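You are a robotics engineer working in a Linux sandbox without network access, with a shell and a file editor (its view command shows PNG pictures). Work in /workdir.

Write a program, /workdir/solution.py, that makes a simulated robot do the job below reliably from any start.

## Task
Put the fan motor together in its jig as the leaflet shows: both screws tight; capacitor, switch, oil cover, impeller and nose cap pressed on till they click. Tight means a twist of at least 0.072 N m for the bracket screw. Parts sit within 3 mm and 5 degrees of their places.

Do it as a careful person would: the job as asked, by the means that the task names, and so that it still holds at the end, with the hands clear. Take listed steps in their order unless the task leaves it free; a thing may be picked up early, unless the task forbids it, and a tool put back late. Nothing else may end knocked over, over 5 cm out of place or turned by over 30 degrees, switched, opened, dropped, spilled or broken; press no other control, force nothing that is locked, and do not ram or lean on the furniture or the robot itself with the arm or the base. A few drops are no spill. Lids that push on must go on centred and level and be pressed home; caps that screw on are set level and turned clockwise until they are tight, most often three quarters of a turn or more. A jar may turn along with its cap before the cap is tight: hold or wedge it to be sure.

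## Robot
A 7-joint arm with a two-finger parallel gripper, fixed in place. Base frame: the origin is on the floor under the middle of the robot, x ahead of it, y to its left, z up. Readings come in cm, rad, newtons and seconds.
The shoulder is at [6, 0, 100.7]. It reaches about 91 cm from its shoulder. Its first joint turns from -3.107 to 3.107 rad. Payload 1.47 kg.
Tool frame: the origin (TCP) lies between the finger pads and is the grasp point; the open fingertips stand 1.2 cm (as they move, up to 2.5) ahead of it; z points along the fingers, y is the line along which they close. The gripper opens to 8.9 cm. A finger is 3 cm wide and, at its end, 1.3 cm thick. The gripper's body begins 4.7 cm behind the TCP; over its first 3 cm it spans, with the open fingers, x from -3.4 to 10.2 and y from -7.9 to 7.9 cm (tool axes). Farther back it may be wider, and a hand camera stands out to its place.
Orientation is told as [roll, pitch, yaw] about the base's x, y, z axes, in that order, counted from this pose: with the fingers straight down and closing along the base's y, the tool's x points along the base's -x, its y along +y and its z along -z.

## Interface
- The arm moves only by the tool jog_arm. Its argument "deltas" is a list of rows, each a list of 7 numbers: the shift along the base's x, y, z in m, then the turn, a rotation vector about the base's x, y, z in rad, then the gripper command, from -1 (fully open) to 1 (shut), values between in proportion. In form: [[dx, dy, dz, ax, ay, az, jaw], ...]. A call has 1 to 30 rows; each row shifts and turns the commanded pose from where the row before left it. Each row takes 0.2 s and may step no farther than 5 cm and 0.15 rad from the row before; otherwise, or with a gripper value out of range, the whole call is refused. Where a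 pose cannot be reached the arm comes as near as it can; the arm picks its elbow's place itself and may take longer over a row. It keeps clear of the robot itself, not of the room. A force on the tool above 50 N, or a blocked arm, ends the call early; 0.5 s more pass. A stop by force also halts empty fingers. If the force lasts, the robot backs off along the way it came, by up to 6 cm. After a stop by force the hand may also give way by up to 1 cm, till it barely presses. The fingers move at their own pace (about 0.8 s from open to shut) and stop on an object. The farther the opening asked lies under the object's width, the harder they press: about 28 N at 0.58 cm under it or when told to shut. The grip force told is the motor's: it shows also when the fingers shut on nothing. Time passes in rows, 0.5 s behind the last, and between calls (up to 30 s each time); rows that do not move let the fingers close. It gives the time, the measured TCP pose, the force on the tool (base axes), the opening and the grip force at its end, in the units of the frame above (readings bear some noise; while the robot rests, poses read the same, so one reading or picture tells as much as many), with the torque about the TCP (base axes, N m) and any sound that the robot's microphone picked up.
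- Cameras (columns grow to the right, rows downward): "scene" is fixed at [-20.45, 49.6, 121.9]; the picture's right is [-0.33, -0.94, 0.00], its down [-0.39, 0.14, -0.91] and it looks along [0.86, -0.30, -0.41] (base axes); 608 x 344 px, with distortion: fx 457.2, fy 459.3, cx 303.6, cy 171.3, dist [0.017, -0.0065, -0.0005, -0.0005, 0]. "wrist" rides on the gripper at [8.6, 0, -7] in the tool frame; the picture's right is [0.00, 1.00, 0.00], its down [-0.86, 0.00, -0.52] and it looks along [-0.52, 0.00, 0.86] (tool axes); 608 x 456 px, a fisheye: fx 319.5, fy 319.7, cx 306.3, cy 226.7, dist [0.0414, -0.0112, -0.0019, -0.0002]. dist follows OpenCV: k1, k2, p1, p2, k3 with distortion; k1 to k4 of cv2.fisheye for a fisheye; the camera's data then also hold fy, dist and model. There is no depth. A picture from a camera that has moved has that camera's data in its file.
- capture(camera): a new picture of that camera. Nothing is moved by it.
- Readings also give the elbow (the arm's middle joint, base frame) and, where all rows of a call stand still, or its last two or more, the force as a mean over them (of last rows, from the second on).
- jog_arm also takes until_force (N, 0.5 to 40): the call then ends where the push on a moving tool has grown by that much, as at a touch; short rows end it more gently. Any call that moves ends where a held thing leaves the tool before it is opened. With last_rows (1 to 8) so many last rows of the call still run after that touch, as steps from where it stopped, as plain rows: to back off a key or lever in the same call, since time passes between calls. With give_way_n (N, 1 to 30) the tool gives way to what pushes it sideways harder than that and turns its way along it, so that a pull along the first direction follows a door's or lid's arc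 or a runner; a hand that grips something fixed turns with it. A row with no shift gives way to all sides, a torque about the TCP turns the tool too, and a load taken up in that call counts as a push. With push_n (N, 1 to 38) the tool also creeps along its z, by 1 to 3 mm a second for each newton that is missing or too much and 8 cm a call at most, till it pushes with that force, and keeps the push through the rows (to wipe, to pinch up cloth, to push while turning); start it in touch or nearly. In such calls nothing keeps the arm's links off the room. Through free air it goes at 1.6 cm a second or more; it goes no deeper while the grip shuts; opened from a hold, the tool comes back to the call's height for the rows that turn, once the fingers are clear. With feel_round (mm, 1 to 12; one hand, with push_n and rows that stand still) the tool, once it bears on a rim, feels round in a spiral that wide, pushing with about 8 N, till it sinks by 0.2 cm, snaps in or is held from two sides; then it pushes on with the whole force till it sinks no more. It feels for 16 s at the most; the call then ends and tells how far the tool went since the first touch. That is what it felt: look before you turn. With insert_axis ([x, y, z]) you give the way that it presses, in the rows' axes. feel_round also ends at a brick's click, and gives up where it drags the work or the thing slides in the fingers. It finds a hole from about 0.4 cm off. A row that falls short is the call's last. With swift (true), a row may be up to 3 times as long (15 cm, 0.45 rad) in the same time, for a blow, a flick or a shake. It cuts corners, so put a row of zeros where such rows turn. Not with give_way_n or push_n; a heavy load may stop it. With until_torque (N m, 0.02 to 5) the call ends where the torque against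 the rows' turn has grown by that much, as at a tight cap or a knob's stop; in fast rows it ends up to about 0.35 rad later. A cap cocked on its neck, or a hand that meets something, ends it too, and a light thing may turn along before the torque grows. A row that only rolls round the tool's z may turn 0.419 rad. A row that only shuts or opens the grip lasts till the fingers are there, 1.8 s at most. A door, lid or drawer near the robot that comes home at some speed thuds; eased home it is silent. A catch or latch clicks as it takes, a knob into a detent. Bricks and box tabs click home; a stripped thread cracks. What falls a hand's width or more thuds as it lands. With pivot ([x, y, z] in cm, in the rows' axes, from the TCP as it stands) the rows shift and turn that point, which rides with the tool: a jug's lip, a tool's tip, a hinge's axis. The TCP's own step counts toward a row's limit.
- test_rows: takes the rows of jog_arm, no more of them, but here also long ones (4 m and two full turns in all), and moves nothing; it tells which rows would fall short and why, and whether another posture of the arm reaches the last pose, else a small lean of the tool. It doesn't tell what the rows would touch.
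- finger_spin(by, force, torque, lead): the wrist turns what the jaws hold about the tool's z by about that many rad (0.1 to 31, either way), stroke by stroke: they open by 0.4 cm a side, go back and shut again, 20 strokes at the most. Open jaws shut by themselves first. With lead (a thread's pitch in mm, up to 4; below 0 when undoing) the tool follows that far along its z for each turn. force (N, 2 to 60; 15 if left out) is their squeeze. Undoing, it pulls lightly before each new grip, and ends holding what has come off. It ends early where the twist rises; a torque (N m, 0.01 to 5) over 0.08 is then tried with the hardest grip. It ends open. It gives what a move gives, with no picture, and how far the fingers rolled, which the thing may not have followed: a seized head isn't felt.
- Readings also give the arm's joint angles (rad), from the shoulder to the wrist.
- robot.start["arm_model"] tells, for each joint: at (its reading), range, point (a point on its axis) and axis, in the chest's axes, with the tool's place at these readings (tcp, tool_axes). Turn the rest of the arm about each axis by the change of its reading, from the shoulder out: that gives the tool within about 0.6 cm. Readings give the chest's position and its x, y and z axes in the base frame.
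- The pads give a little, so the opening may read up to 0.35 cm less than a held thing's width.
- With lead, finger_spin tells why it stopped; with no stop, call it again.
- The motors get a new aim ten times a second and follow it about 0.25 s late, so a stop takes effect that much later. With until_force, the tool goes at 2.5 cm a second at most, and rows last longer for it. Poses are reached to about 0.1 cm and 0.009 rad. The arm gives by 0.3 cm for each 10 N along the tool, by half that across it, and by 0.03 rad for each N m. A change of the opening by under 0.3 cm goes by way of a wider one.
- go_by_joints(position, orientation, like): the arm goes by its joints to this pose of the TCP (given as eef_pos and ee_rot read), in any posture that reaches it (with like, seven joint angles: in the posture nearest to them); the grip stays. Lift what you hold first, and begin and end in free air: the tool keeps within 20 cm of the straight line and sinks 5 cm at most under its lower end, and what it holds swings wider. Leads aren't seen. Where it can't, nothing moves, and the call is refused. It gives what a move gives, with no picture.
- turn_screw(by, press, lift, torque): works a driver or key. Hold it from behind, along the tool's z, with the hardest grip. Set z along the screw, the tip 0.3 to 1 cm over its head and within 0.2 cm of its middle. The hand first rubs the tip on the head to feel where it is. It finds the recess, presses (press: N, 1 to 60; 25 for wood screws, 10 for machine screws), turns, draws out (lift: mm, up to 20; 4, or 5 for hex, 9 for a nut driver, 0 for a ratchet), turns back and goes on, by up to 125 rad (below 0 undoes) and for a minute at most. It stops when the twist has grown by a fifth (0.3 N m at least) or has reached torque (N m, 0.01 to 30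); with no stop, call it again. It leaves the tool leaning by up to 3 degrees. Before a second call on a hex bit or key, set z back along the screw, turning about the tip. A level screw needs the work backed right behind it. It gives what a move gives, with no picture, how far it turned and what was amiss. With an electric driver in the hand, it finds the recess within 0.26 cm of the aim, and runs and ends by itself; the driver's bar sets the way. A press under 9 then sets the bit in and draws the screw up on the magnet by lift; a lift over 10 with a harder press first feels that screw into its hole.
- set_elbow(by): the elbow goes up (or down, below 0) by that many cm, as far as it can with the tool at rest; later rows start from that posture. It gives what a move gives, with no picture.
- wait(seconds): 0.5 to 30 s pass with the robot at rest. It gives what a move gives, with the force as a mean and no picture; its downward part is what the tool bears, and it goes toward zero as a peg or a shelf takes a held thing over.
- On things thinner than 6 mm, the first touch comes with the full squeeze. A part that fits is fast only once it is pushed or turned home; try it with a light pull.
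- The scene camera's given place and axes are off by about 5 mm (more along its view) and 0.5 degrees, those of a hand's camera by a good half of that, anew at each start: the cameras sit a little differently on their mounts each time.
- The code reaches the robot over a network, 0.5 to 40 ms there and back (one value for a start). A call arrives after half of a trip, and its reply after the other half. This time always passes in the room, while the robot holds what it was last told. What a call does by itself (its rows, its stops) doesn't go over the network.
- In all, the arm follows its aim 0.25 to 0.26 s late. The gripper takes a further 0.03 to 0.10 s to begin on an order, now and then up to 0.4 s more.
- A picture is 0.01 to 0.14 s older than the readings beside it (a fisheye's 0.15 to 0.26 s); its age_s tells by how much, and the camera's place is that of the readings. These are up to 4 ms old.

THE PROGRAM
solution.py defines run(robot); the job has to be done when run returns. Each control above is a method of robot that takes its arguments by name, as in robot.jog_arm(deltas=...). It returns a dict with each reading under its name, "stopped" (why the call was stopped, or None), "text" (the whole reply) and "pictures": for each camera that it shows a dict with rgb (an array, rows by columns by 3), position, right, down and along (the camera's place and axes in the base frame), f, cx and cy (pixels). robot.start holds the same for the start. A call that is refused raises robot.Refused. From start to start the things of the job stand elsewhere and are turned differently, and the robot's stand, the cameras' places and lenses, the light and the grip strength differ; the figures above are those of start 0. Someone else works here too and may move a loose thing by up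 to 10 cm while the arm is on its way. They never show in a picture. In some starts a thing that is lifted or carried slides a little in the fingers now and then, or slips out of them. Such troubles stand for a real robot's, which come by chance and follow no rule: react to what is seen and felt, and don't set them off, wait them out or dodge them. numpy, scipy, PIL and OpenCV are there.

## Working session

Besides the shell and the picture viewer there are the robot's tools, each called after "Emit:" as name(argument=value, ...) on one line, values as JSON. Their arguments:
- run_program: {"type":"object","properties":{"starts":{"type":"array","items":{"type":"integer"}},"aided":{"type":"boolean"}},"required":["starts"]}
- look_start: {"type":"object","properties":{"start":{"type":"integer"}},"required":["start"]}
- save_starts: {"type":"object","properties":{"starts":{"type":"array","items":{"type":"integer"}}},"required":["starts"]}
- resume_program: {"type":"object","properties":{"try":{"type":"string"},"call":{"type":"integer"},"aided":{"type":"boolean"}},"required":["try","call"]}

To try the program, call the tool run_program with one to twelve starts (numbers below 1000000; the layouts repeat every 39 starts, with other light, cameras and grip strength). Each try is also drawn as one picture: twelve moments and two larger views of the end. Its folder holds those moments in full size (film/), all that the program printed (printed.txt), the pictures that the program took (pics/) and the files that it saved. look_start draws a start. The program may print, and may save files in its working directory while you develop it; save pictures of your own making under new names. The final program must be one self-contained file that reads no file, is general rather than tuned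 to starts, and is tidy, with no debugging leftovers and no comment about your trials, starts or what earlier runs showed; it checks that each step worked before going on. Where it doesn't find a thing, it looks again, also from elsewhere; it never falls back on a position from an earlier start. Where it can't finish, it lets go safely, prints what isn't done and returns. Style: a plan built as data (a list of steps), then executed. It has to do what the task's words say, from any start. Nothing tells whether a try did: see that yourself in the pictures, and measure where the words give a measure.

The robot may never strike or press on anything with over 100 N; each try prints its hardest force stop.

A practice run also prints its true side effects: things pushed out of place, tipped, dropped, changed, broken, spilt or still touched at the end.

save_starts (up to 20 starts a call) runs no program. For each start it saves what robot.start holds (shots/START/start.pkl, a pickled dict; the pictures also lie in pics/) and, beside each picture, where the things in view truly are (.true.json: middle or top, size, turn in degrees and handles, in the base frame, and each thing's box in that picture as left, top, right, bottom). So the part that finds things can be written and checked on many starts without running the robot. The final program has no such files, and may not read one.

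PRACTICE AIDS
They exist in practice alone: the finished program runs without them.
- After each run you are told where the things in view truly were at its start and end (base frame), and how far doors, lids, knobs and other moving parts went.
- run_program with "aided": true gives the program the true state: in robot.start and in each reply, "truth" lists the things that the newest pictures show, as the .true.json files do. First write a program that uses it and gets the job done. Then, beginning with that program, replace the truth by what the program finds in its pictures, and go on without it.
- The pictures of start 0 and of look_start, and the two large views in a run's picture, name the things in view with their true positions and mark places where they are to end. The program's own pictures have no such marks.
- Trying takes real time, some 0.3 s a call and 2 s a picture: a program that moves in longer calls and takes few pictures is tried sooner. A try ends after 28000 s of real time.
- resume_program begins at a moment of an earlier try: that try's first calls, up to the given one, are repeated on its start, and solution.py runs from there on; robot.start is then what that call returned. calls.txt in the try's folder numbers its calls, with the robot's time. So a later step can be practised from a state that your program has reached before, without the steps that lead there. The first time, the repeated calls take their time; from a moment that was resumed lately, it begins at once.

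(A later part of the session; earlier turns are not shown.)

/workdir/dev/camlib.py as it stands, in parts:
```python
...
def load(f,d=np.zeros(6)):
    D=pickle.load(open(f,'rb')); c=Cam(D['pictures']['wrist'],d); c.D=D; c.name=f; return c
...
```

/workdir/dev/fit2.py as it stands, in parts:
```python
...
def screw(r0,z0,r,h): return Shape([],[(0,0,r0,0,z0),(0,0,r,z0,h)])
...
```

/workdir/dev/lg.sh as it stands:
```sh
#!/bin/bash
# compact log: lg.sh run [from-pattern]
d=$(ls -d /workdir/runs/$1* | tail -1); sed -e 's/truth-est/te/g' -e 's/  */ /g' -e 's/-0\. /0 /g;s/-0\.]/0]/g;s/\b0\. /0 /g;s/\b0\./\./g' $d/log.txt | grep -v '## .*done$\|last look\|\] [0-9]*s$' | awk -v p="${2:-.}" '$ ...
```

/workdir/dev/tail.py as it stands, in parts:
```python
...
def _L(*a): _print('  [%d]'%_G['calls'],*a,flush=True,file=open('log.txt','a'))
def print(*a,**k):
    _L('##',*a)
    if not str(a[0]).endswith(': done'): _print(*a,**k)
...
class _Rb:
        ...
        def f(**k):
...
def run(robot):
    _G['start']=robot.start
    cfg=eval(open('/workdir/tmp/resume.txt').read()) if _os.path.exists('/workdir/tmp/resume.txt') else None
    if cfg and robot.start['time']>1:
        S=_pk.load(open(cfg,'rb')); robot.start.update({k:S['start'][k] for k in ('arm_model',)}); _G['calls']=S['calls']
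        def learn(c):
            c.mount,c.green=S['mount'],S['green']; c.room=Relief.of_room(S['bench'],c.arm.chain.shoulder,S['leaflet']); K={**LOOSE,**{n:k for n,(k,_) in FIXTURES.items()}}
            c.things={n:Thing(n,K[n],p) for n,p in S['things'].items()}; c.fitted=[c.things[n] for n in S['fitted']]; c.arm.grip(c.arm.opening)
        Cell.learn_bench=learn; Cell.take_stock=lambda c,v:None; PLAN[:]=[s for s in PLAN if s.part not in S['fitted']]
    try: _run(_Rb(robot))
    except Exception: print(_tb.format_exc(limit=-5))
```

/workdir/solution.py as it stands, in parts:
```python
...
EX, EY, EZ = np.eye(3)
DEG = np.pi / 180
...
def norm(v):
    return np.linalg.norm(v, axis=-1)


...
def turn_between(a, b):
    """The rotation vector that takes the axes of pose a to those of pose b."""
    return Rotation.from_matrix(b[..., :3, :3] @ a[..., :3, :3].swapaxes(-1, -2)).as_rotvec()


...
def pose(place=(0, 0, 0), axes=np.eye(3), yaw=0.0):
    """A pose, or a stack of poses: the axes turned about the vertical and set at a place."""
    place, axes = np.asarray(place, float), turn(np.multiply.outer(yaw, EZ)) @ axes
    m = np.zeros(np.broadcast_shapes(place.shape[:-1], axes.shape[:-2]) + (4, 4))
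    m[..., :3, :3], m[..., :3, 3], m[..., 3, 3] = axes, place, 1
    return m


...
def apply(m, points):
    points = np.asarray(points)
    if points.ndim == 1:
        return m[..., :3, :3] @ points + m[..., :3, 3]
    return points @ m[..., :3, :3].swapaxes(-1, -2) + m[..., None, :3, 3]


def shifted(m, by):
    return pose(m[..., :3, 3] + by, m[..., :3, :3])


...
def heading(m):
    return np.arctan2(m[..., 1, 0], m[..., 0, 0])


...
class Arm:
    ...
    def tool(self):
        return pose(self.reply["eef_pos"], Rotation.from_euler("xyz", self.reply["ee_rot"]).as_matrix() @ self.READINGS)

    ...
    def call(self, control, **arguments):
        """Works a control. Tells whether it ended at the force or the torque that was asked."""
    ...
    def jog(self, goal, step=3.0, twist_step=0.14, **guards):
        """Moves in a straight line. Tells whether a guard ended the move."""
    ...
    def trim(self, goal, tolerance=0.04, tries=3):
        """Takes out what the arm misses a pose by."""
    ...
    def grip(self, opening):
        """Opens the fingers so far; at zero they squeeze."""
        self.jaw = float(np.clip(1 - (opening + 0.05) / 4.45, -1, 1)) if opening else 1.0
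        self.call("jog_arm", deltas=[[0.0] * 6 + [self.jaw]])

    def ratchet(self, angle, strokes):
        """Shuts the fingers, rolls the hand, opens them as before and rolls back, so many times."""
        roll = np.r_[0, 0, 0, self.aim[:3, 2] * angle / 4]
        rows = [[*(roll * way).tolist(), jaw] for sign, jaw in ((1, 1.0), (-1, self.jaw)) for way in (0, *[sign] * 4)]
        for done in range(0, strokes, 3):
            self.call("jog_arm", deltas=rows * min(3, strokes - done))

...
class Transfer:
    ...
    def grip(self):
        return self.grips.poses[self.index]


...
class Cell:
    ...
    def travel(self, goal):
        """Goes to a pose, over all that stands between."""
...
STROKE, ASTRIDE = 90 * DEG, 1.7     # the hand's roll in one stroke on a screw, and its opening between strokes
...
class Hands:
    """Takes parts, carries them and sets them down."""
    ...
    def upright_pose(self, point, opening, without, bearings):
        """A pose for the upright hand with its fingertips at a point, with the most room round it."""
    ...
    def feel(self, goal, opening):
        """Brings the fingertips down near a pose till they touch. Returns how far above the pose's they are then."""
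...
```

View /workdir/runs/039_start57/film.png

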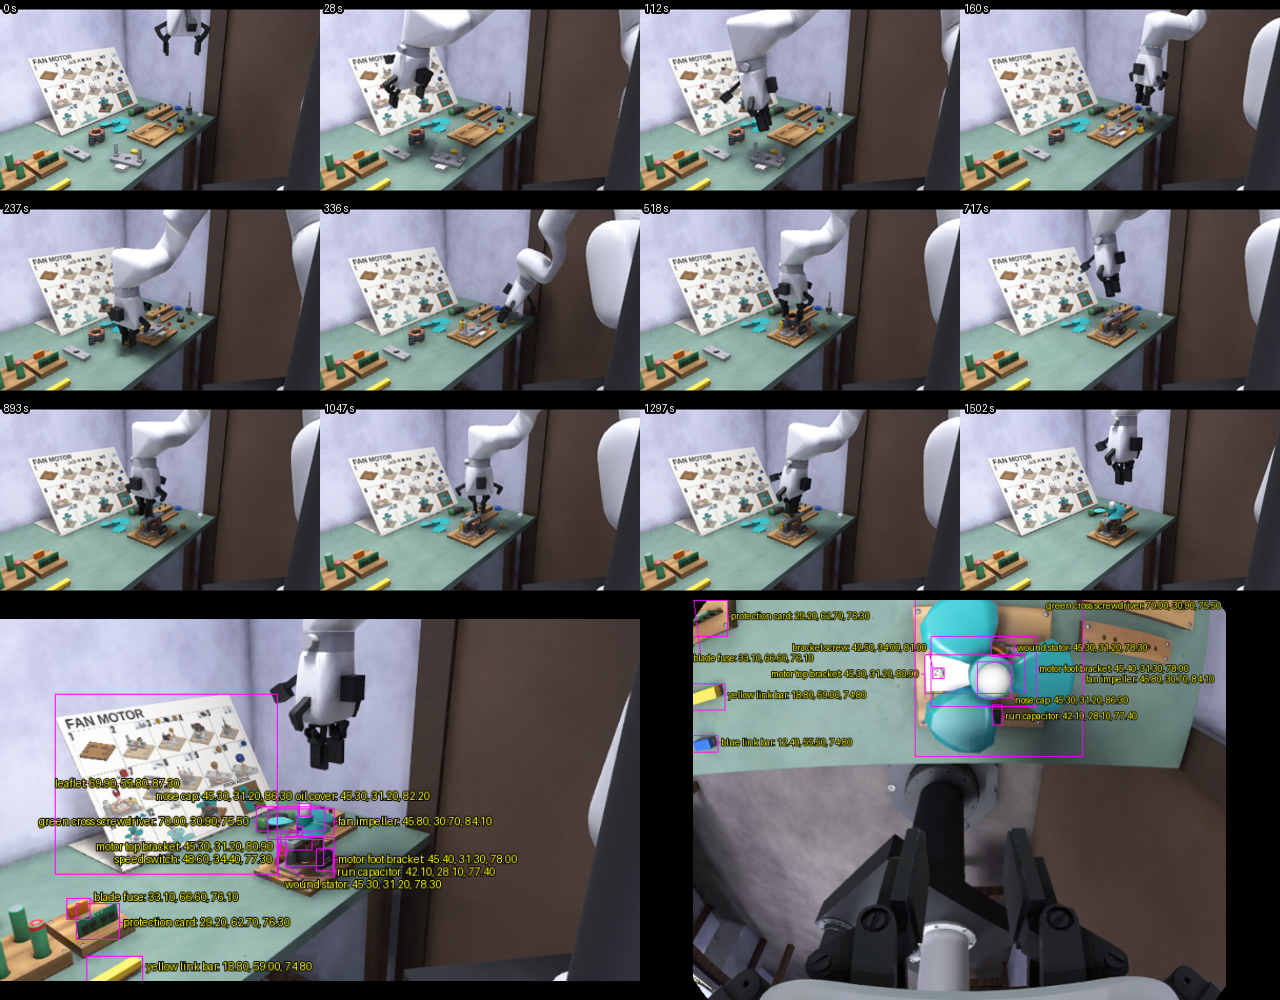

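```bash
cd /workdir && W=200 dev/lg.sh 039_start47 | grep -v ' hold v.*True' | cut -c1-230 | head -120
```

```text
 [48] examine second screw v15 True .36 [16.21 6.18 1.27] tilt .0 te [ .04 -.03 .01] tilt 0
 [54] examine foot bracket v17 True .49 [-15.37 -3.78 1.02] tilt .0 te [-.07 .08 .01] tilt 0
 [54] pick foot bracket cost .8 w 1.18 tilts [0, 0] gaps .6 .0 .6 to [0 0 1.2] q7 [-1.7 -.1]
 [74] lower 1 touches [.03 .03 .01] F[0 0 0] -> .01
 [83] inspect v22 foot bracket .02 score .47 [-.05 .07 .02] tilt .1 te [ .06 .1 -.01] tilt 0 foot [-.05 .07]
 [89] examine switch v24 True .52 [15.02 -3.96 .75] tilt 90.0 te [-.02 -.03 -.05] tilt 90
 [89] pick switch cost .7 w 2.00 tilts [0, 0] gaps .6 .0 .6 to [-11.29 -1.4 .75] q7 [ 1.8 -1.5]
 [115] examine switch v29 True .43 [-13.03 -1.41 .75] tilt 90.0 te [ 0 -.04 -.05] tilt 90
 [115] pick switch cost 3.4 w 2.00 tilts [68, -23] gaps .6 .0 .2 to [-.02 4.67 1.8 ] q7 [2.5 2.5]
 [137] push 9 .74 -> sank .04
   (+1 pushes)
 [142] ['heard: snap']
 [142] push 20 .72 -> sank .34
 [142] lower 4 touches [ .12 -.05 .54] F[ 1 -1 0] | [ .09 -.06 .5 ] F[-1 0 1] | [-.06 .02 .55] F[1 0 0] | [ .03 -.01 .32] F[ 0 -1 1] -> -.01
 [151] inspect v34 switch -.1 score .30 [ .07 -.04 -.1 ] tilt 1.1 te [.01 0 .01] tilt 1 foot [-.07 .04]
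 [157] examine capacitor v36 True .42 [ 7.17 -8.9 .71] tilt 90.0 te [ .03 .05 -.01] tilt 90
 [157] pick capacitor cost 4.3 w 3.36 tilts [-30, 60] gaps .3 -1.5 .6 to [-.08 -4.46 1.8 ] q7 [ 2.2 -.1]
 [166] ## capacitor: the fingers did not close on the capacitor
 [177] examine capacitor v39 True .31 [ 9.19 -10.6 .71] tilt 90.0 te [-.01 .06 -.01] tilt 90
 [177] pick capacitor cost 2.2 w 3.36 tilts [-38, 52] gaps .6 .0 .6 to [-.08 -4.46 1.8 ] q7 [ 2.6 0 ]
 [182] POSTURE v40 [ .5 .3 .1 2.6 .8 -.6 2.9] [ .1 .4 .6 2.6 1. -.7 2.6]
 [188] POSTURE v41 [ .5 .3 .2 2.6 .9 -.5 2.8] [ .2 .4 .5 2.5 1. -.6 2.6]
 [188] REFUSED go_by_joints it found no way there; nothing moved [ .52 .35 .16 2.58 .9 -.53 2.8 ] [49.97 17.06 79.48] {'position': array([47.46, 26.41, 81.25]), 'orientation': array([ 0 , .92, -2.36])
 [195] push 9 .73 -> sank .26
 [196] ['heard: snap']
 [196] push 20 .69 -> sank .30
 [196] lower 3 touches [ .01 -.05 .53] F[0 0 0] | [-.01 -.06 .29] F[-1 -1 1] | [ .05 -.01 -.01] F[0 0 1] -> -.01
 [205] inspect v44 capacitor .03 score .24 [ .03 -.04 .03] tilt .9 te [-.04 .02 -.02] tilt 0 foot [-.04 .05]
 [211] examine plain bush v46 True .58 [-15.67 4.82 .8 ] tilt .0 te [-.05 -.01 0 ] tilt 0
 [211] pick plain bush cost 1.0 w 1.74 tilts [0, 0] gaps .6 .0 .6 to [-.04 .05 1.6 ] q7 [.1 1.4]
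 [229] lower 1 touches [-.02 .04 0 ] F[-1 0 0] -> .00
 [238] inspect v51 plain bush -.02 score .49 [ .04 .03 -.02] tilt 1.6 te [-.05 .01 .02] tilt 0 foot [-.04 .04]
 [244] examine stator v53 True .33 [-16.47 10.29 1.77] tilt .0 te [.05 .06 .02] tilt 0
 [244] pick stator cost 1.4 w 5.58 tilts [0, 0] gaps .6 .0 .6 to [-.04 .04 2.55] q7 [-1.5 1.4]
 [265] lower 1 touches [ .02 .05 -.04] F[ 0 0 -3] -> -.04
 [274] inspect v58 stator -.05 score .20 [-.02 -.04 -.05] tilt 1.0 te [.05 .01 .03] tilt 0 foot [-.01 .08]
 [280] examine rotor v60 True .44 [8.46 5.59 3.83] tilt .0 te [-.05 .01 0 ] tilt 0
 [280] pick rotor cost .7 w .98 tilts [0, 0] gaps .6 .0 .6 to [.03 .11 1.65] q7 [0 .1]
 [304] lower 1 touches [.07 .02 .04] F[0 0 0] -> .04
 [313] inspect v65 rotor -.0 score .32 [ .06 .06 0 ] tilt .0 te [-.02 .02 .05] tilt 0 foot [0 .1]
 [321] examine spacer v67 True .54 [ -4.65 -10.29 .51] tilt .0 te [-.05 -.03 -.01] tilt 0
 [321] pick spacer cost 1.2 w 1.60 tilts [0, 0] gaps .6 .0 .35 to [.09 .18 6.2 ] q7 [-.1 .1]
 [345] lower 0 touches -> -.13
 [354] inspect v72 spacer .07 score .47 [-.05 -.05 .07] tilt .7 te [-.03 0 .02] tilt 0 foot [-.02 .1 ]
 [362] examine top bracket v74 True .48 [-24.61 20.19 .6 ] tilt 3.3 te [-.1 -.01 .16] tilt 0
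 [362] ## top bracket: there is no way to take the top bracket
 [373] examine top bracket v76 True .53 [-24.64 20.17 .65] tilt 3.3 te [-.07 -.02 .11] tilt 0
 [373] ## top bracket: there is no way to take the top bracket
 [384] examine top bracket v78 True .54 [-24.65 20.15 .68] tilt 3.0 te [-.04 0 .08] tilt 0
 [384] ## top bracket: there is no way to take the top bracket
 [395] examine top bracket v80 True .52 [-24.66 20.15 .67] tilt 2.8 te [-.04 -.01 .09] tilt 0
 [395] ## top bracket: there is no way to take the top bracket
 [407] examine top bracket v82 True .59 [-24.68 20.06 .82] tilt .0 te [ .05 .05 -.06] tilt 0
 [407] pick top bracket cost 2.4 w 3.08 tilts [13, 13] gaps .6 .0 .6 to [-15. -.4 0 ] q7 [ 1.3 -1.6]
 [432] examine top bracket v87 True .56 [-15.03 -.42 .82] tilt .0 te [0 -.05 -.06] tilt 0
 [432] pick top bracket cost .5 w 3.00 tilts [0, 0] gaps .6 .0 .6 to [-.02 .1 6.3 ] q7 [-1.5 1.4]
 [453] lower 1 touches [.05 0 .01] F[1 1 0] -> .01
 [461] inspect v92 top bracket -.04 score .40 [ .01 .02 -.04] tilt 1.2 te [-.03 -.01 -.02] tilt 0 foot [0 .1]
 [469] examine first screw v94 False .18 [-4. -6.73 1.27] tilt .0 te [.07 .01 0 ] tilt 0
 [484] examine first screw v99 True .25 [-4.29 -6.78 1.25] tilt 37.6 te [ .44 -.25 -.03] tilt 0
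 [484] pick first screw cost 2.8 w .88 tilts [9, 38] gaps .35 .0 .6 to [-3.99 .13 6.5 ] q7 [.9 1.9]
 [656] lower 41 touches [-.03 .01 .73] F[0 0 0] | [ .02 -.01 .73] F[0 0 0] | [-.01 .01 .7 ] F[1 0 1] | [.02 .17 .27] F[0 0 0] | [.25 .34 .19] F[0 0 0] | [.14 .56 .15] F[-1 0 2] -> .15
 [665] inspect v104 first screw None score .07 [-.3 .38 .15] tilt .3 te [ 6.87 6.01 -7.35] tilt 81 foot [-.01 .11]
 [671] examine first screw v106 False .11 [-4.28 .62 7.92] tilt .3 te [ 6.87 6.01 -7.35] tilt 81
 [686] examine first screw v111 True .27 [-3.51 9.53 .39] tilt 83.0 te [-.05 -.01 -.06] tilt 81
 [692] examine impeller v113 True .53 [-2.46 16.51 .75] tilt .0 te [-.01 .02 .01] tilt 0
 [692] pick impeller cost .8 w 3.20 tilts [8, 8] gaps .6 .0 .6 to [-16. -7.4 0 ] q7 [-.1 .1]
 [721] examine first screw v118 True .36 [-3.47 9.54 .39] tilt 83.0 te [-.07 .02 -.06] tilt 81
 [721] pick first screw cost 2.7 w .88 tilts [8, 8] gaps .35 .0 .6 to [-13.63 1.51 .24] q7 [-.8 -2.7]
 [747] examine first screw v123 True .29 [-12.92 2.69 .39] tilt 83.0 te [-.03 .02 -.06] tilt 81
 [747] pick first screw cost 3.5 w .88 tilts [0, 82] gaps .6 .0 .6 to [-3.98 .24 6.5 ] q7 [.5 2.4]
 [799] lower 10 touches [ .02 -.04 .29] F[0 0 1] | [.01 .06 .31] F[0 1 0] | [-.01 -.02 .29] F[1 1 1] | [.07 .05 .29] F[0 0 1] | [-.08 .06 .24] F[-1 0 0] | [-.18 -.07 -.03] F[-1 -1 -3] -> -.03
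 [809] inspect v128 first screw .05 score .14 [-.04 0 .05] tilt .7 te [-.08 -.19 -.04] tilt 0 foot [-.04 .09]
 [926] tighten True L-.00 -(z-.05 w0.91) L-.02 *36(z-.02 w0.89) *32(z-.03 w0.91) *35(z-.04 w0.90) -(z-.02 w0.90) L-.00 -(z-.05 w0.91) L-.01 *17(z0.02 w0.89) *19(z-.06 w0.88) *18(z0.03 w0.89) *19(z0.03
 [933] examine second screw v130 True .35 [16.22 6.21 1.27] tilt .0 te [ .02 -.04 .01] tilt 0
 [933] pick second screw cost 1.5 w .88 tilts [0, 0] gaps .6 .0 .6 to [3.92 .21 6.5 ] q7 [-.4 -.8]
 [1055] lower 28 touches [-.01 0 .98] F[0 1 1] | [-.01 .04 .96] F[0 0 1] | [0 .04 .96] F[0 0 1] | [-.02 .2 .97] F[0 0 1] | [-.12 -.16 .91] F[0 0 1] | [.16 .13 .98] F[0 0 0] -> 1.15
 [1055] ## second screw: the second screw does not go in
 [1071] examine second screw v136 True .27 [-13.01 2.61 1.27] tilt .0 te [.03 .03 0 ] tilt 0
 [1071] pick second screw cost 1.4 w .88 tilts [0, 0] gaps .6 .0 .6 to [3.92 .21 6.5 ] q7 [0 .5]
 [1190] lower 27 touches [ .03 -.06 1.1 ] F[0 0 1] | [ .04 -.02 1.12] F[0 0 1] | [-.11 -.02 1.12] F[-1 1 2] | [ .09 -.17 1.09] F[-1 0 1] | [.07 .25 1.12] F[0 1 1] | [-.11 -.31 -.06] F[-1 0 0] -> -.06
 [1199] inspect v141 second screw .27 score .14 [ 0 -.12 .27] tilt .7 te [-.05 -.04 -.26] tilt 0 foot [.03 .01]
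 [1291] tighten True L-.01 -(z-.02 w0.90) L-.00 -(z-.06 w0.91) L-.00 -(z-.02 w0.89) L-.02 *1(z0.04 w0.87) *24(z-.01 w0.88) *2(z-.02 w0.86) *3(z0.02 w0.85) *1(z0.02 w0.88) *2(z0.01 w0.90) H0.39
 [1297] examine flanged bush v143 True .48 [26.42 8.32 1. ] tilt .0 te [ .02 -.03 -.05] tilt 0
 [1297] pick flanged bush cost 1.7 w 2.50 tilts [-22, -23] gaps .6 .0 .6 to [.02 .14 6.75] q7 [-1.8 -.4]
 [1370] lower 15 touches [-.03 -.12 .74] F[ 0 -1 0] | [.01 .06 .84] F[0 0 2] | [ .04 -.02 .84] F[1 0 2] | [ .19 0 .83] F[-1 0 0] | [-.09 .11 .84] F[0 0 0] | [-.03 -.19 .05] F[0 1 0] -> .05
 [1378] inspect v148 flanged bush .06 score .41 [ .01 -.19 .06] tilt 2.0 te [ 0 .08 -.07] tilt 0 foot [.09 .04]
 [1386] examine oil cover v150 True .62 [18.5 -4.63 .61] tilt .0 te [ .07 .04 -.01] tilt 0
 [1386] pick oil cover cost 1.1 w 3.20 tilts [0, 0] gaps .6 .0 .35 to [.17 .12 7.65] q7 [0 .9]
 [1405] push 9 .29 -> sank .00
 [1406] ['heard: snap']
 [1406] push 20 .49 -> sank .15
 [1406] lower 2 touches [-.11 -.04 .09] F[0 0 1] | [-.11 -.02 .09] F[0 0 1] -> -.06
 [1415] inspect v155 oil cover -.07 score .57 [ .03 -.15 -.07] tilt 1.3 te [-.03 .01 .01] tilt 0 foot [.07 .06]
 [1421] examine impeller v157 True .56 [-15.95 -7.39 .75] tilt .0 te [ .38 -1.32 .01] tilt 0
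 [1421] pick impeller cost .8 w 3.20 tilts [7, 8] gaps .6 .0 .6 to [.16 .15 9. ] q7 [ .1 -.2]
 [1441] ['heard: snap']
 [1441] lower 1 touches [-.03 -.05 -.01] F[-1 1 0] -> -.01
 [1449] inspect v162 impeller -.02 score .45 [-.02 -.12 -.02] tilt .2 te [0 .01 .04] tilt 0 foot [.08 .08]
 [1458] examine nose cap v164 True .44 [-6.57 7.64 .83] tilt .0 te [ .02 .03 -.07] tilt 0
 [1458] pick nose cap cost 1.1 w 2.22 tilts [-8, -8] gaps .6 .0 .6 to [ .16 .16 11.2 ] q7 [-.3 .1]
 [1479] push 9 .34 -> sank .01
 [1480] ['heard: snap']
 [1480] push 20 .53 -> sank .12
 [1480] lower 3 touches [ .03 -.01 .93] F[-1 0 0] | [-.04 -.01 .14] F[0 0 1] | [-.02 -.02 .13] F[0 0 1] -> .01
 [1489] inspect v169 nose cap .08 score .51 [-.03 -.16 .08] tilt 1.1 te [-.03 -.03 -.05] tilt 0 foot [.11 .08]
```

```bash
cd /workdir && W=200 dev/lg.sh 039_start42 'examine first screw.*\[' | awk '/top bracket/{f=1} f' | cut -c1-190 | head -150
```

```text
awk: warning: escape sequence `\[' treated as plain `['
awk: cmd. line:1: (FILENAME=- FNR=1) fatal: invalid regexp: unbalanced [: /examine first screw.*[/
```

```bash
cd /workdir && W=200 dev/lg.sh 039_start42 | awk '/top bracket/{f=1} f' | sed 's/stopped in row//; s/; the commanded.*//; s/ q7.*//; s/first screw/S1/; s/second screw/S2/' | grep -v 'STOP\|POSTURE' | cut -c1-170 | head -130
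```

```text
 [404] examine top bracket v87 True .50 [-19.18 20.12 .82] tilt .0 te [-.02 -.02 -.07] tilt 0
 [404] pick top bracket cost .5 w 3.00 tilts [0, 0] gaps .6 .0 .6 to [-.02 .04 6.3 ]
 [415] hold v89 w 2.99 True steady .68 slid .68 swung .43 moved [0 .03 0 ] [ 0 0 .] tilt .0
 [418] hold v90 w 2.99 True steady .65 slid .63 swung .46 moved [0 .02 0 ] [0 0 -.1] tilt .2 te [.01 .04 .02] tilt 0
 [425] lower 1 touches [ 0 .05 -.01] F[-1 0 0] -> -.01
 [433] inspect v92 top bracket -.04 score .43 [-.07 .04 -.04] tilt 1.2 te [0 .03 -.03] tilt 0 foot [0 .08]
 [439] examine S1 v94 True .36 [-9.66 19.38 1.27] tilt .0 te [-.03 .04 .01] tilt 0
 [439] pick S1 cost 1.4 w .88 tilts [0, 0] gaps .6 .0 .6 to [-4.08 .06 6.5 ]
 [448] hold v96 w .89 True steady .56 slid .55 swung .67 moved [.01 .02 0 ] [0 0 0] tilt .0 te [-.04 .05 .01] tilt 1
 [451] hold v97 w .89 True steady .47 slid .44 swung .49 moved [0 -.01 0 ] [ 0 0 .] tilt .1 te [-.02 .04 .04] tilt 1
 [459] lower 2 touches [.07 .02 .25] F[-1 0 0] | [ .02 -.01 -.04] F[ 1 1 -1] -> -.04
 [468] inspect v99 S1 -.22 score .18 [ .07 -.1 -.22] tilt .4 te [-.05 -.02 .23] tilt 0 foot [-.06 .04]
 [530] ## S1:  7: the held thing left the tool
 [539] inspect v101 S1 -.71 score .13 [ .09 -.02 -.71] tilt .3 te [-.15 .02 .22] tilt 0 foot [-.01 -.01]
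 [666] tighten True L-.01 -(z-.02 w0.91) L-.02 -(z-.03 w0.85) L-.00 -(z-.09 w0.88) L-.01 L-.01 *23(z-.06 w0.88) -(z-.05 w0.88) L-.01 -(z-.03 w0.88) L-.01 -(z-.05 w0.88) L
 [708] examine S2 v114 True .24 [29.03 4.8 1.27] tilt .0 te [.01 0 .01] tilt 0
 [708] pick S2 cost 1.9 w .88 tilts [-22, -23] gaps .6 .0 .6 to [3.97 .06 6.5 ]
 [718] hold v116 w .95 True steady .57 slid .44 swung .66 moved [0 .01 0 ] [ 0 0 .] tilt .0 te [-.03 .03 .06] tilt 1
 [723] hold v117 w .95 True steady .65 slid .52 swung .71 moved [-.01 0 0 ] [ 0 0 .] tilt .2 te [.01 .02 0 ] tilt 2
 [749] lower 7 touches [ .02 -.02 .99] F[ 0 -1 0] | [ 0 -.01 .98] F[ 0 -1 0] | [.02 0 .23] F[ 0 -1 1] | [.02 .02 .19] F[ 1 -1 0] | [.02 .02 .2 ] F[0 0 0] | [ .05 .01 -.06
 [758] inspect v119 S2 -.37 score .24 [-.03 -.07 -.37] tilt .1 te [ .05 -.01 .38] tilt 0 foot [0 .06]
 [876] ## S2:  9: the held thing left the tool
 [885] inspect v121 S2 -.71 score .25 [ .02 -.07 -.71] tilt .9 te [-.02 .02 .22] tilt 0 foot [.01 .02]
 [1032] ## S2:  5: the held thing left the tool
 [1041] inspect v123 S2 -.67 score .18 [ 0 -.04 -.67] tilt .7 te [-.07 -.09 .18] tilt 0 foot [.01 .06]
 [1208] tighten False L-.01 -(z-.05 w0.88) L-.00 *83(z-.05 w0.91) -(z-.07 w0.89) L-.00 -(z-.06 w0.88) L-.01 *28(z0.02 w0.87) -(z-.06 w0.90) L-.02 *28(z-.03 w0.86) *29(z-.
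 [1215] inspect v125 S2 -.7 score .23 [ .01 -.05 -.7 ] tilt .4 te [-.04 -.06 .2 ] tilt 0 foot [0 .06]
 [1365] tighten False L-.00 -(z-.04 w0.88) L-.01 -(z-.02 w0.85) L-.01 -(z-.01 w0.87) L-.02 -(z-.04 w0.87) L-.01 -(z-.05 w0.85) L-.00 -(z-.05 w0.87) L-.01 -(z-.03 w0.87) L
 [1372] inspect v127 S2 -.73 score .21 [ .03 -.1 -.73] tilt .9 te [ .04 -.01 .23] tilt 0 foot [.01 .09]
 [1475] ## S2:  24: the held thing left the tool
 [1484] inspect v129 S2 -.59 score .18 [ .01 -.04 -.59] tilt .5 te [-.08 -.04 .09] tilt 0 foot [.04 .06]
 [1537] ## S2:  14: the held thing left the tool
 [1546] inspect v131 S2 -.69 score .24 [ 0 -.02 -.69] tilt .6 te [-.11 0 .2 ] tilt 0 foot [.1 .03]
 [1592] ## S2:  24: the held thing left the tool
 [1601] inspect v133 S2 -.72 score .28 [ .03 -.09 -.72] tilt 1.0 te [-.05 .05 .22] tilt 0 foot [.13 .09]
 [1745] tighten False L0.01 *50(z-.07 w0.89) -(z-.06 w0.86) L-.01 -(z-.03 w0.88) L-.00 -(z-.06 w0.89) L-.02 -(z-.05 w0.89) L-.00 -(z-.05 w0.87) L-.01 L-.01 -(z-.04 w0.86)
 [1752] inspect v135 S2 -.76 score .17 [-.02 -.03 -.76] tilt .2 te [-.1 -.07 .26] tilt 0 foot [.14 .11]
 [1946] tighten False L-.03 -(z-.02 w0.87) L-.02 -(z-.05 w0.86) L-.00 -(z-.05 w0.89) L-.02 -(z-.04 w0.87) L-.02 *54(z-.04 w0.88) *54(z-.01 w0.86) -(z0.04 w0.90) L-.00 -(z
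 [1953] inspect v137 S2 -.72 score .16 [-.03 -.02 -.72] tilt .3 te [-.05 -.12 .23] tilt 0 foot [.08 .12]
 [2169] tighten False L-.01 -(z-.04 w0.92) L-.01 *53(z-.05 w0.89) *25(z-.01 w0.88) *51(z-.05 w0.86) *54(z-.05 w0.89) -(z-.03 w0.88) L-.01 -(z-.06 w0.88) L-.03 *54(z-.04 w
 [2176] inspect v139 S2 -.6 score .18 [0 -.07 -.6 ] tilt .5 te [ .04 -.01 .1 ] tilt 0 foot [-.01 .11]
 [2208] ## S2:  4: the held thing left the tool
 [2217] inspect v141 S2 -.69 score .17 [0 -.05 -.69] tilt .6 te [-.06 -.04 .19] tilt 0 foot [-.01 .1 ]
 [2399] tighten False L-.02 -(z-.01 w0.91) L-.00 L-.02 -(z-.03 w0.89) L-.02 -(z-.02 w0.87) L-.01 -(z-.04 w0.90) L-.02 -(z-.07 w0.90) L-.00 *57(z-.03 w0.86) *4(z0.23 w0.00
 [2406] inspect v143 S2 -.69 score .18 [ .02 -.04 -.69] tilt .8 te [-.08 -.07 .19] tilt 0 foot [-.05 .1 ]
 [2495] tighten True L-.01 *53(z-.07 w0.89) *30(z-.05 w0.88) *55(z-.04 w0.87) -(z0.01 w0.86) L-.01 *55(z-.03 w0.88) *52(z-.03 w0.88) *53(z-.03 w0.85) *57(z0.00 w0.90) *54
 [2503] examine flanged bush v145 True .60 [24.72 .34 1. ] tilt .0 te [ .01 .01 -.05] tilt 0
 [2503] pick flanged bush cost 1.2 w 2.50 tilts [7, 8] gaps .6 .0 .6 to [-.07 .2 6.75]
 [2515] hold v147 w 2.48 True steady .73 slid .72 swung .73 moved [-.02 .01 0 ] [ 0 0 0] tilt .0 te [ .01 0 -.03] tilt 0
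 [2520] hold v148 w 2.48 True steady .68 slid .69 swung .69 moved [-.01 .01 0 ] [ 0 0 0] tilt .2 te [-.02 .02 .04] tilt 0
 [2543] lower 6 touches [ .01 -.02 .63] F[0 0 0] | [-.01 .01 .66] F[-1 -1 0] | [0 .01 .65] F[0 0 0] | [ .11 -.05 .72] F[-1 0 0] | [-.04 .05 .71] F[ 0 -1 1] | [-.02 -.02 .
 [2552] inspect v150 flanged bush -.05 score .43 [ .02 -.06 -.05] tilt 1.3 te [-.04 0 .04] tilt 0 foot [-.1 .1]
 [2558] examine oil cover v152 True .52 [27.03 13.46 .5 ] tilt 2.4 te [0 .07 .1 ] tilt 0
 [2558] pick oil cover cost 1.4 w 3.20 tilts [-9, -8] gaps .6 .0 .35 to [-.1 .14 7.65]
 [2569] hold v154 w 3.19 True steady .69 slid .72 swung .75 moved [-.03 .02 0 ] [0 0 .1] tilt 2.4 te [-.04 .01 .12] tilt 0
 [2574] hold v155 w 3.19 True steady .67 slid .74 swung .75 moved [-.05 0 0 ] [0 0 .] tilt .3 te [.09 .13 .1 ] tilt 3
 [2578] push 9 .83 -> sank .50
 [2579] ['heard: snap']
 [2579] push 20 .53 -> sank .50
 [2579] lower 2 touches [.02 .04 .63] F[0 0 0] | [.08 0 .13] F[-1 1 2] -> -.37
 [2587] inspect v157 oil cover -.09 score .49 [ .03 .02 -.09] tilt 1.4 te [-.05 .03 .03] tilt 0 foot [-.06 .12]
 [2593] examine impeller v159 True .56 [-2.44 16.51 .75] tilt .0 te [ .29 -1.28 .01] tilt 0
 [2593] pick impeller cost .8 w 3.20 tilts [7, 8] gaps .6 .0 .6 to [-.06 .16 9. ]
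 [2603] hold v161 w 3.18 True steady .70 slid .72 swung .67 moved [0 .02 0 ] [0 0 .1] tilt .0 te [-.04 -.01 .03] tilt 0
 [2608] hold v162 w 3.18 True steady .69 slid .69 swung .68 moved [-.01 .01 0 ] [0 0 .] tilt .0 te [-.02 .03 -.04] tilt 0
 [2615] ['heard: snap']
 [2615] lower 1 touches [-.06 -.01 -.02] F[1 0 1] -> -.02
 [2623] inspect v164 impeller -.06 score .45 [-.09 -.06 -.06] tilt 1.0 te [-.06 .02 .08] tilt 0 foot [-.03 .17]
 [2629] examine nose cap v166 True .52 [13.33 -8.19 .83] tilt .0 te [ 0 -.01 -.07] tilt 0
 [2629] pick nose cap cost .7 w 2.22 tilts [0, 0] gaps .6 .0 .6 to [-.03 .21 11.2 ]
 [2640] hold v168 w 2.14 True steady .43 slid .58 swung .57 moved [-.01 .01 -.11] [ 0 0 .] tilt .1 te [ 0 .04 -.13] tilt 0
 [2645] hold v169 w 2.14 True steady .65 slid .66 swung .64 moved [-.01 .01 0 ] [ 0 0 .] tilt .0 te [-.05 .01 -.11] tilt 0
 [2651] ['heard: snap']
 [2651] push 9 .45 -> sank .13
 [2651] lower 2 touches [.02 .01 .25] F[ 1 -1 0] | [.05 .03 .12] F[ 0 1 -2] -> .12
 [2660] inspect v171 nose cap .11 score .48 [-.06 -.07 .11] tilt .8 te [-.02 -.01 -.08] tilt 0 foot [-.04 .19]
```

```bash
cd /workdir && python - <<'E'
import pickle,glob
for run,rng in (('039_start42',range(98,152)),('039_start57',range(89,113)),('039_start47',range(127,149))):
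    last=None
    for n in rng:
        D=pickle.load(open(f'runs/{run}/v%03d.pkl'%n,'rb'))
        s=[(t['centre'],t['yaw']) for t in D['truth'] if t['name']=='bracket screw' and t['centre'][2]>80]
        s+=[('top',t['yaw']) for t in D['truth'] if t['name']=='motor top bracket'][:1]
        if s!=last and len(s)>1: print(run,n,D['calls'],s)
        last=s if len(s)>1 else last
E
grep tighten runs/039_start42/log.txt | sed 's/(z[^)]*)//g; s/L-\?0\.0[0-9]/|/g' | cut -c1-200; grep tighten runs/039_start47/log.txt | sed 's/(z[^)]*)//g; s/L-\?0\.0[0-9]/|/g' | cut -c1-200
```

```text
039_start42 98 465 [([35.3, 34.0, 81.5], 31.0), ('top', -45.0)]
039_start42 100 536 [([35.3, 34.0, 81.0], 20.0), ('top', -45.0)]
039_start42 102 669 [([35.4, 34.0, 81.0], 4.0), ('top', -46.0)]
039_start42 117 723 [([35.4, 34.0, 81.0], 4.0), ([41.0, 28.4, 84.2], 77.0), ('top', -46.0)]
039_start42 118 755 [([35.4, 34.0, 81.0], 5.0), ([41.1, 28.4, 81.5], 77.0), ('top', -45.0)]
039_start42 120 882 [([35.4, 34.0, 81.0], 6.0), ([41.0, 28.3, 81.0], 2.0), ('top', -46.0)]
039_start42 122 1038 [([35.4, 34.0, 81.0], 7.0), ([41.0, 28.3, 81.0], -8.0), ('top', -46.0)]
039_start42 124 1212 [([35.4, 34.0, 81.0], 8.0), ([41.0, 28.3, 81.0], -13.0), ('top', -46.0)]
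039_start42 126 1369 [([35.4, 34.0, 81.0], 9.0), ([41.1, 28.3, 81.0], -15.0), ('top', -45.0)]
039_start42 128 1481 [([35.4, 34.0, 81.0], 9.0), ([41.0, 28.3, 81.0], -17.0), ('top', -46.0)]
039_start42 130 1543 [([35.4, 34.0, 81.0], 10.0), ([41.0, 28.3, 81.0], -17.0), ('top', -46.0)]
039_start42 132 1598 [([35.5, 34.0, 81.0], 10.0), ([41.1, 28.3, 81.0], -17.0), ('top', -45.0)]
039_start42 134 1749 [([35.5, 33.9, 81.0], 12.0), ([41.1, 28.3, 81.0], -18.0), ('top', -45.0)]
039_start42 136 1950 [([35.4, 34.0, 81.0], 13.0), ([41.1, 28.3, 81.0], -20.0), ('top', -45.0)]
039_start42 138 2173 [([35.4, 34.0, 81.0], 13.0), ([41.1, 28.4, 81.0], -21.0), ('top', -45.0)]
039_start42 140 2214 [([35.4, 34.0, 81.0], 13.0), ([41.0, 28.4, 81.0], -21.0), ('top', -46.0)]
039_start42 142 2403 [([35.4, 34.1, 81.0], 13.0), ([41.0, 28.4, 81.0], -21.0), ('top', -45.0)]
039_start42 144 2498 [([35.4, 34.1, 81.0], 13.0), ('top', -45.0)]
039_start42 148 2520 [([35.4, 34.1, 81.0], 13.0), ([41.0, 28.4, 81.0], -21.0), ('top', -45.0)]
039_start42 151 2555 [([35.4, 34.1, 81.0], 13.0), ('top', -45.0)]
039_start57 89 473 [([42.4, 34.0, 81.5], -41.0), ('top', 135.0)]
039_start57 91 578 [([42.4, 34.0, 81.0], -65.0), ('top', 134.0)]
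039_start57 95 595 [([42.4, 34.0, 81.0], -65.0), ([48.0, 28.4, 84.2], -128.0), ('top', 134.0)]
039_start57 96 604 [([42.4, 34.0, 81.0], -64.0), ([48.1, 28.4, 81.5], -128.0), ('top', 135.0)]
039_start57 98 707 [([42.5, 34.0, 81.0], -64.0), ([48.1, 28.3, 81.0], -148.0), ('top', 134.0)]
039_start57 106 735 [([42.5, 34.0, 81.0], -64.0), ('top', 134.0)]
039_start57 107 738 [([42.5, 34.0, 81.0], -64.0), ([48.1, 28.3, 81.0], -148.0), ('top', 134.0)]
039_start47 127 806 [([49.5, 34.0, 81.5], -19.0), ('top', 135.0)]
039_start47 129 930 [([49.5, 34.0, 81.0], -46.0), ('top', 134.0)]
039_start47 133 948 [([55.2, 28.5, 84.3], 97.0), ([49.5, 34.0, 81.0], -46.0), ('top', 134.0)]
039_start47 134 1061 [([49.5, 34.0, 81.0], -46.0), ('top', 134.0)]
039_start47 139 1086 [([55.3, 28.5, 84.1], 22.0), ([49.5, 34.0, 81.0], -46.0), ('top', 134.0)]
039_start47 140 1196 [([55.1, 28.2, 81.5], 21.0), ([49.6, 33.9, 81.0], -46.0), ('top', 134.0)]
039_start47 142 1294 [([55.2, 28.2, 81.0], 2.0), ([49.6, 34.0, 81.0], -45.0), ('top', 134.0)]
039_start47 143 1297 [([49.6, 34.0, 81.0], -45.0), ('top', 134.0)]
039_start47 146 1311 [([55.2, 28.2, 81.0], 2.0), ([49.6, 34.0, 81.0], -45.0), ('top', 134.0)]
039_start47 147 1375 [([55.2, 28.2, 81.0], 2.0), ([49.6, 34.0, 81.0], -45.0), ('top', 135.0)]
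  [666] tighten True | - | - | - | | *23 - | - | - | *28 *28 - | *29 *28 *28 *30 *30 *30 H0.36
  [1208] tighten False | - | *83 - | - | *28 - | *28 *29 *31 *30 *32 | - | - | - | - | - | - | - | - | | - | - | - | *45 - | - | *45 *47 - | - | - | -
  [1365] tighten False | - | - | - | - | - | - | - | - | -
  [1745] tighten False | *50 - | - | - | - | - | | - | - | | - | - | | - | - | - | - | - | - | - | - | -
  [1946] tighten False | - | - | - | - | *54 *54 - | - | *54 *55 *55 - | *52 *56 *56 - | -
  [2169] tighten False | - | *53 *25 *51 *54 - | - | *54 - | - | *55 - | - | - | *52 *25 *51 -
  [2399] tighten False | - | | - | - | - | - | *57 *4 *6 *56 - | - | - | - | -
  [2495] tighten True | *53 *30 *55 - | *55 *52 *53 *57 *54 *57 H0.36
  [926] tighten True | - | *36 *32 *35 - | - | *17 *19 *18 *19 *20 *1 H0.38
  [1291] tighten True | - | - | - | *1 *24 *2 *3 *1 *2 H0.39
```

```bash
cd /workdir && python - <<'E'
import pickle
print(pickle.load(open('runs/039_start42/state_top_bracket.pkl','rb'))['calls'])
E
echo "'/workdir/runs/039_start42/state_top_bracket.pkl'" > tmp/resume.txt
cat > dev/exp_head.py <<'E'

class _End(Exception): pass
def _setup(self,screw):
    global arm,middle,level,say,yaw,at,stroke
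    cell, arm, bracket = self.cell, self.arm, self.cell.things["top bracket"]
    spot = np.r_[screw.pose[:2, 3], apply(bracket.pose, 1.33 * EZ)[2]]
    middle = self.upright_pose(spot, ASTRIDE, [screw], heading(bracket.pose) + np.array([0, np.pi]))
    arm.grip(ASTRIDE + 0.6); cell.travel(shifted(middle, 1.5 * EZ)); arm.trim(arm.aim)
    level = self.feel(middle, ASTRIDE + 0.6); arm.jog(shifted(middle, (level + 0.2) * EZ)); arm.grip(ASTRIDE)
    say=lambda *a:_L('X',*a)
    def yaw():
        T=arm.robot.capture(camera='wrist')['truth']; return [int(t['yaw']) for t in T if t['name']=='bracket screw' and t['centre'][2]>80]
    def at(h=.04,a=-STROKE/2):
        s=shifted(middle,(level+h)*EZ)@pose(yaw=a); arm.jog(s); arm.trim(s); return s
    def stroke(thr=None,step=.14,h=.04,w=0,ang=STROKE):
        s=at(h); arm.grip(w); f=arm.reply['finger_force']; z0=arm.tool[2,3]-middle[2,3]-level; F=arm.reply['wrist_force'][2]
        try: st=arm.jog(s@pose(yaw=ang),twist_step=step,**({'until_torque':thr} if thr else {}))
        except Trouble: st='POP'
        r='%s%.0f(z%.2f>%.2f f%.0f)'%({True:'*',False:'-'}.get(st,st),norm(turn_between(arm.tool,s))/DEG,z0,arm.tool[2,3]-middle[2,3]-level,f); arm.grip(ASTRIDE); return r
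E
cat > tmp/x1.py <<'E'
def _exp(self,screw):
    _setup(self,screw); say('level',level,yaw()); at(); arm.ratchet(STROKE,21); say('21',yaw())
    for i in range(12):
        r=stroke(.025,.06); say(.025,r,yaw())
        if r[0]=='*': break
    for thr in (.025,.035,.045,.055,.062,.07,.078,.086):
        say(thr,[(stroke(thr,.03,ang=.8),yaw()) for _ in range(2)])
    for k in range(4): arm.call('wait',seconds=30); say('wait',yaw())
    for step in (.05,.14,.41):
        say('step',step,[(stroke(None,step),yaw()) for _ in range(5)])
        say('  thr',[(thr,stroke(thr,step)) for thr in (.065,.075,.085,.095)],yaw())
    for k in range(6): arm.call('wait',seconds=30); say('wait',yaw())
    raise _End
Hands.tighten=_exp
E
cat src/*.py dev/tail.py dev/exp_head.py tmp/x1.py > solution.py
```

```text
433
```

Emit:
resume_program(try="039_start42", call=433, aided=true)

```text
start 42: the program ran to its end; ended at 1649 s after 382 calls; force stops 0; side effects: fan bridge is still touched; picture: runs/040_start42/film.png
truly, at the start (base frame, cm): motor foot bracket middle [17.2, 47.7, 76.8], turned 44.0 degrees; plain bush middle [29.6, 41.0, 74.8], turned -93.0 degrees; wound stator middle [32.5, 52.1, 75.8], turned -18.0 degrees; rotor middle [47.1, 28.0, 79.3], turned 176.0 degrees; shaft spacer middle [46.1, 13.2, 74.5], turned 61.0 degrees; motor top bracket middle [38.8, 58.9, 74.6], turned 122.0 degrees; flanged bush middle [55.9, 13.9, 74.8], turned 103.0 degrees; run capacitor middle [51.7, 33.0, 74.7], turned 50.0 degrees; bracket screw middle [45.0, 51.7, 75.0], turned 1.0 degrees; speed switch middle [48.4, 18.5, 74.7], turned 45.0 degrees; oil cover middle [66.8, 21.6, 74.6], turned -50.0 degrees; fan impeller middle [48.6, 44.0, 75.1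], turned -45.0 degrees; nose cap middle [41.8, 15.9, 75.0], turned 18.0 degrees; green cross screwdriver middle [64.5, 31.7, 75.5], turned -45.0 degrees
truly, at the end (base frame, cm): motor foot bracket middle [38.2, 31.2, 78.0], turned -45.0 degrees; wound stator middle [38.1, 31.1, 78.3], turned -45.0 degrees; rotor middle [38.1, 31.2, 81.0], turned -171.0 degrees; motor top bracket middle [38.1, 31.2, 80.9], turned -46.0 degrees; flanged bush middle [55.9, 13.9, 74.8], turned 103.0 degrees; run capacitor middle [34.9, 27.9, 77.4], turned -45.0 degrees; bracket screw middle [35.3, 34.0, 81.0], turned -48.0 degrees; bracket screw middle [62.1, 14.0, 75.0], turned 152.0 degrees; speed switch middle [41.3, 34.4, 77.3], turned 135.0 degrees; oil cover middle [66.8, 21.6, 74.6], turned -50.0 degrees; fan impeller middle [48.6, 44.0, 75.1], turned -45.0 degrees; nose cap middle [41.8, 15.9, 75.0], turned 18.0 degrees; green cross screwdriver middle [64.5, 31.7, 75.5], turned -45.0 degrees; protection card middle [22.1, 62.7, 76.3], turned -45.0 degrees; leaflet middle [63.8, 53.8, 87.3], turned -46.0 degrees; blade fuse middle [26.0, 66.6, 76.1], turned -45.0 degrees
Traceback (most recent call last):
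  File "solution.py", line 2016, in run
    assembly.carry_out(left[0])
    ~~~~~~~~~~~~~~~~~~^^^^^^^^^
  File "solution.py", line 2037, in g
    r=f(self,*a,**k)
  File "solution.py", line 1966, in carry_out
    if (thing in cell.fitted or self.fetch(step)) and self.finish(step):
                                                      ~~~~~~~~~~~^^^^^^
  File "solution.py", line 1940, in finish
    if not self.hands.tighten(thing):
           ~~~~~~~~~~~~~~~~~~^^^^^^^
  File "solution.py", line 2152, in _exp
    raise _End
<run_path>._End
```

```bash
cd /workdir; grep ' X ' runs/040_start42/log.txt | sed "s/[][',]//g" | cut -c1-260
```

```text
  477 X level -0.010472944466795475 18
  489 X 21 50
  497 X 0.025 -90(z0.04>0.02 f20) -40
  502 X 0.025 -90(z0.05>0.03 f19) -129
  507 X 0.025 -90(z0.06>0.04 f20) 141
  515 X 0.025 -90(z0.10>0.08 f20) 53
  523 X 0.025 *73(z0.02>0.01 f20) -13
  539 X 0.025 (*2(z0.00>0.00 f20) -14) (*1(z0.01>0.01 f20) -16)
  555 X 0.035 (*4(z0.12>0.12 f20) -19) (*2(z0.01>0.01 f20) -22)
  571 X 0.045 (*1(z-0.01>-0.01 f20) -24) (*1(z0.00>0.00 f21) -26)
  586 X 0.055 (-46(z0.00>-0.02 f20) -31) (-46(z0.02>0.02 f19) -33)
  599 X 0.062 (-46(z0.02>0.00 f20) -35) (*12(z0.01>0.00 f20) -36)
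  609 X 0.07 (-45(z0.01>0.01 f20) -37) (-46(z0.00>0.00 f20) -39)
  619 X 0.078 (-46(z0.03>0.01 f20) -40) (-46(z0.03>0.01 f20) -41)
  629 X 0.086 (-46(z0.04>0.02 f20) -41) (-46(z0.05>0.03 f20) -42)
  631 X wait -42
  633 X wait -42
  635 X wait -42
  637 X wait -42
  669 X step 0.05 (-90(z0.06>0.02 f20) -43) (-90(z0.03>0.00 f20) -43) (-90(z0.06>0.03 f20) -44) (-90(z0.00>0.00 f20) -44) (-90(z0.01>0.02 f20) -44)
  692 X   thr (0.065 *78(z0.01>0.00 f19)) (0.075 -90(z0.02>0.01 f20)) (0.085 -90(z0.03>0.00 f19)) (0.095 -90(z0.00>0.00 f20)) -47
  725 X step 0.14 (POP15(z0.12>0.31 f21) -47) (-90(z-0.02>-0.01 f19) -47) (-90(z0.06>0.03 f20) -47) (-90(z0.06>0.03 f20) -47) (-90(z0.03>0.03 f20) -47)
  748 X   thr (0.065 *81(z0.02>0.01 f20)) (0.075 POP45(z0.14>0.29 f19)) (0.085 -90(z0.07>0.06 f20)) (0.095 -90(z0.01>0.04 f20)) -47
  785 X step 0.41 (POP28(z0.16>0.32 f20) -48) (-90(z0.00>-0.02 f20) -48) (-90(z-0.02>-0.03 f20) -47) (-90(z-0.01>-0.03 f20) -48) (-90(z0.06>0.03 f20) -48)
  803 X   thr (0.065 -90(z0.01>0.01 f20)) (0.075 -91(z0.05>0.02 f20)) (0.085 -91(z-0.02>-0.03 f20)) (0.095 -90(z0.01>-0.01 f20)) -48
  805 X wait -48
  807 X wait -48
  809 X wait -48
  811 X wait -48
  813 X wait -48
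  815 X wait -48
```

```bash
cd /workdir
cat > tmp/x1.py <<'E'
def _exp(self,screw):
    _setup(self,screw); say('level',level,yaw()); at(0); arm.ratchet(STROKE,21); say('21',yaw())
    for i in range(12):
        r=stroke(.025,.1,0)
        if r[0]=='*': say(.025,r,yaw()); break
    def top(F,w,thr=None,step=.1):
        at(.7); arm.grip(w); f=arm.reply['finger_force']; s=shifted(arm.aim,-.6*EZ); arm.jog(s,.06,until_force=3); s=arm.aim; z=arm.tool[2,3]-middle[2,3]-level
        try:
            arm.call('jog_arm',deltas=[[0.]*6+[arm.jaw]]*8,push_n=F); arm.aim=s=arm.tool; Fz=arm.reply['wrist_force'][2]
            st=arm.jog(s@pose(yaw=.9),twist_step=step,push_n=F,**({'until_torque':thr} if thr else {}))
        except Trouble as e: st=str(e)[:50]
        r='%s%.0f(z%.2f>%.2f F%.0f w%.2f f%.0f)'%({True:'*',False:'-'}.get(st,st),norm(turn_between(arm.tool,s))/DEG,z,arm.tool[2,3]-middle[2,3]-level,Fz,arm.opening,f)
        arm.aim=arm.tool; arm.jog(shifted(arm.aim,1.6*EZ)); arm.grip(ASTRIDE); return r
    for F in (15,25,36):
        for w in (0,.5): say('top',F,w,[(top(F,w),yaw()) for _ in range(2)])
    say('top thr',[(thr,top(36,0,thr),yaw()) for thr in (.06,.08,.1)])
    at(.7); say('pinch',[(stroke(None,.14,0),yaw()) for _ in range(6)])
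    for gap in (1.7,3):
      out=[]
      for _ in range(3):
        arm.grip(gap); s=at(-.02); roll=np.r_[0,0,0,s[:3,2]*STROKE/5]
        try: arm.call('jog_arm',deltas=[[*roll.tolist(),1.0]]*5)
        except Trouble as e: out.append('POP')
        arm.aim=arm.tool; arm.grip(ASTRIDE); out.append(yaw())
      say('close while rolling',gap,out)
    at(2); raise _End
Hands.tighten=_exp
E
cat src/*.py dev/tail.py dev/exp_head.py tmp/x1.py > solution.py; sed -i 's/^    except Exception: print(_tb.format_exc(limit=-5))/    except Exception as e: type(e).__name__=="_End" or print(_tb.format_exc(limit=-5))/' solution.py dev/tail.py
```

```text
(no output)
```

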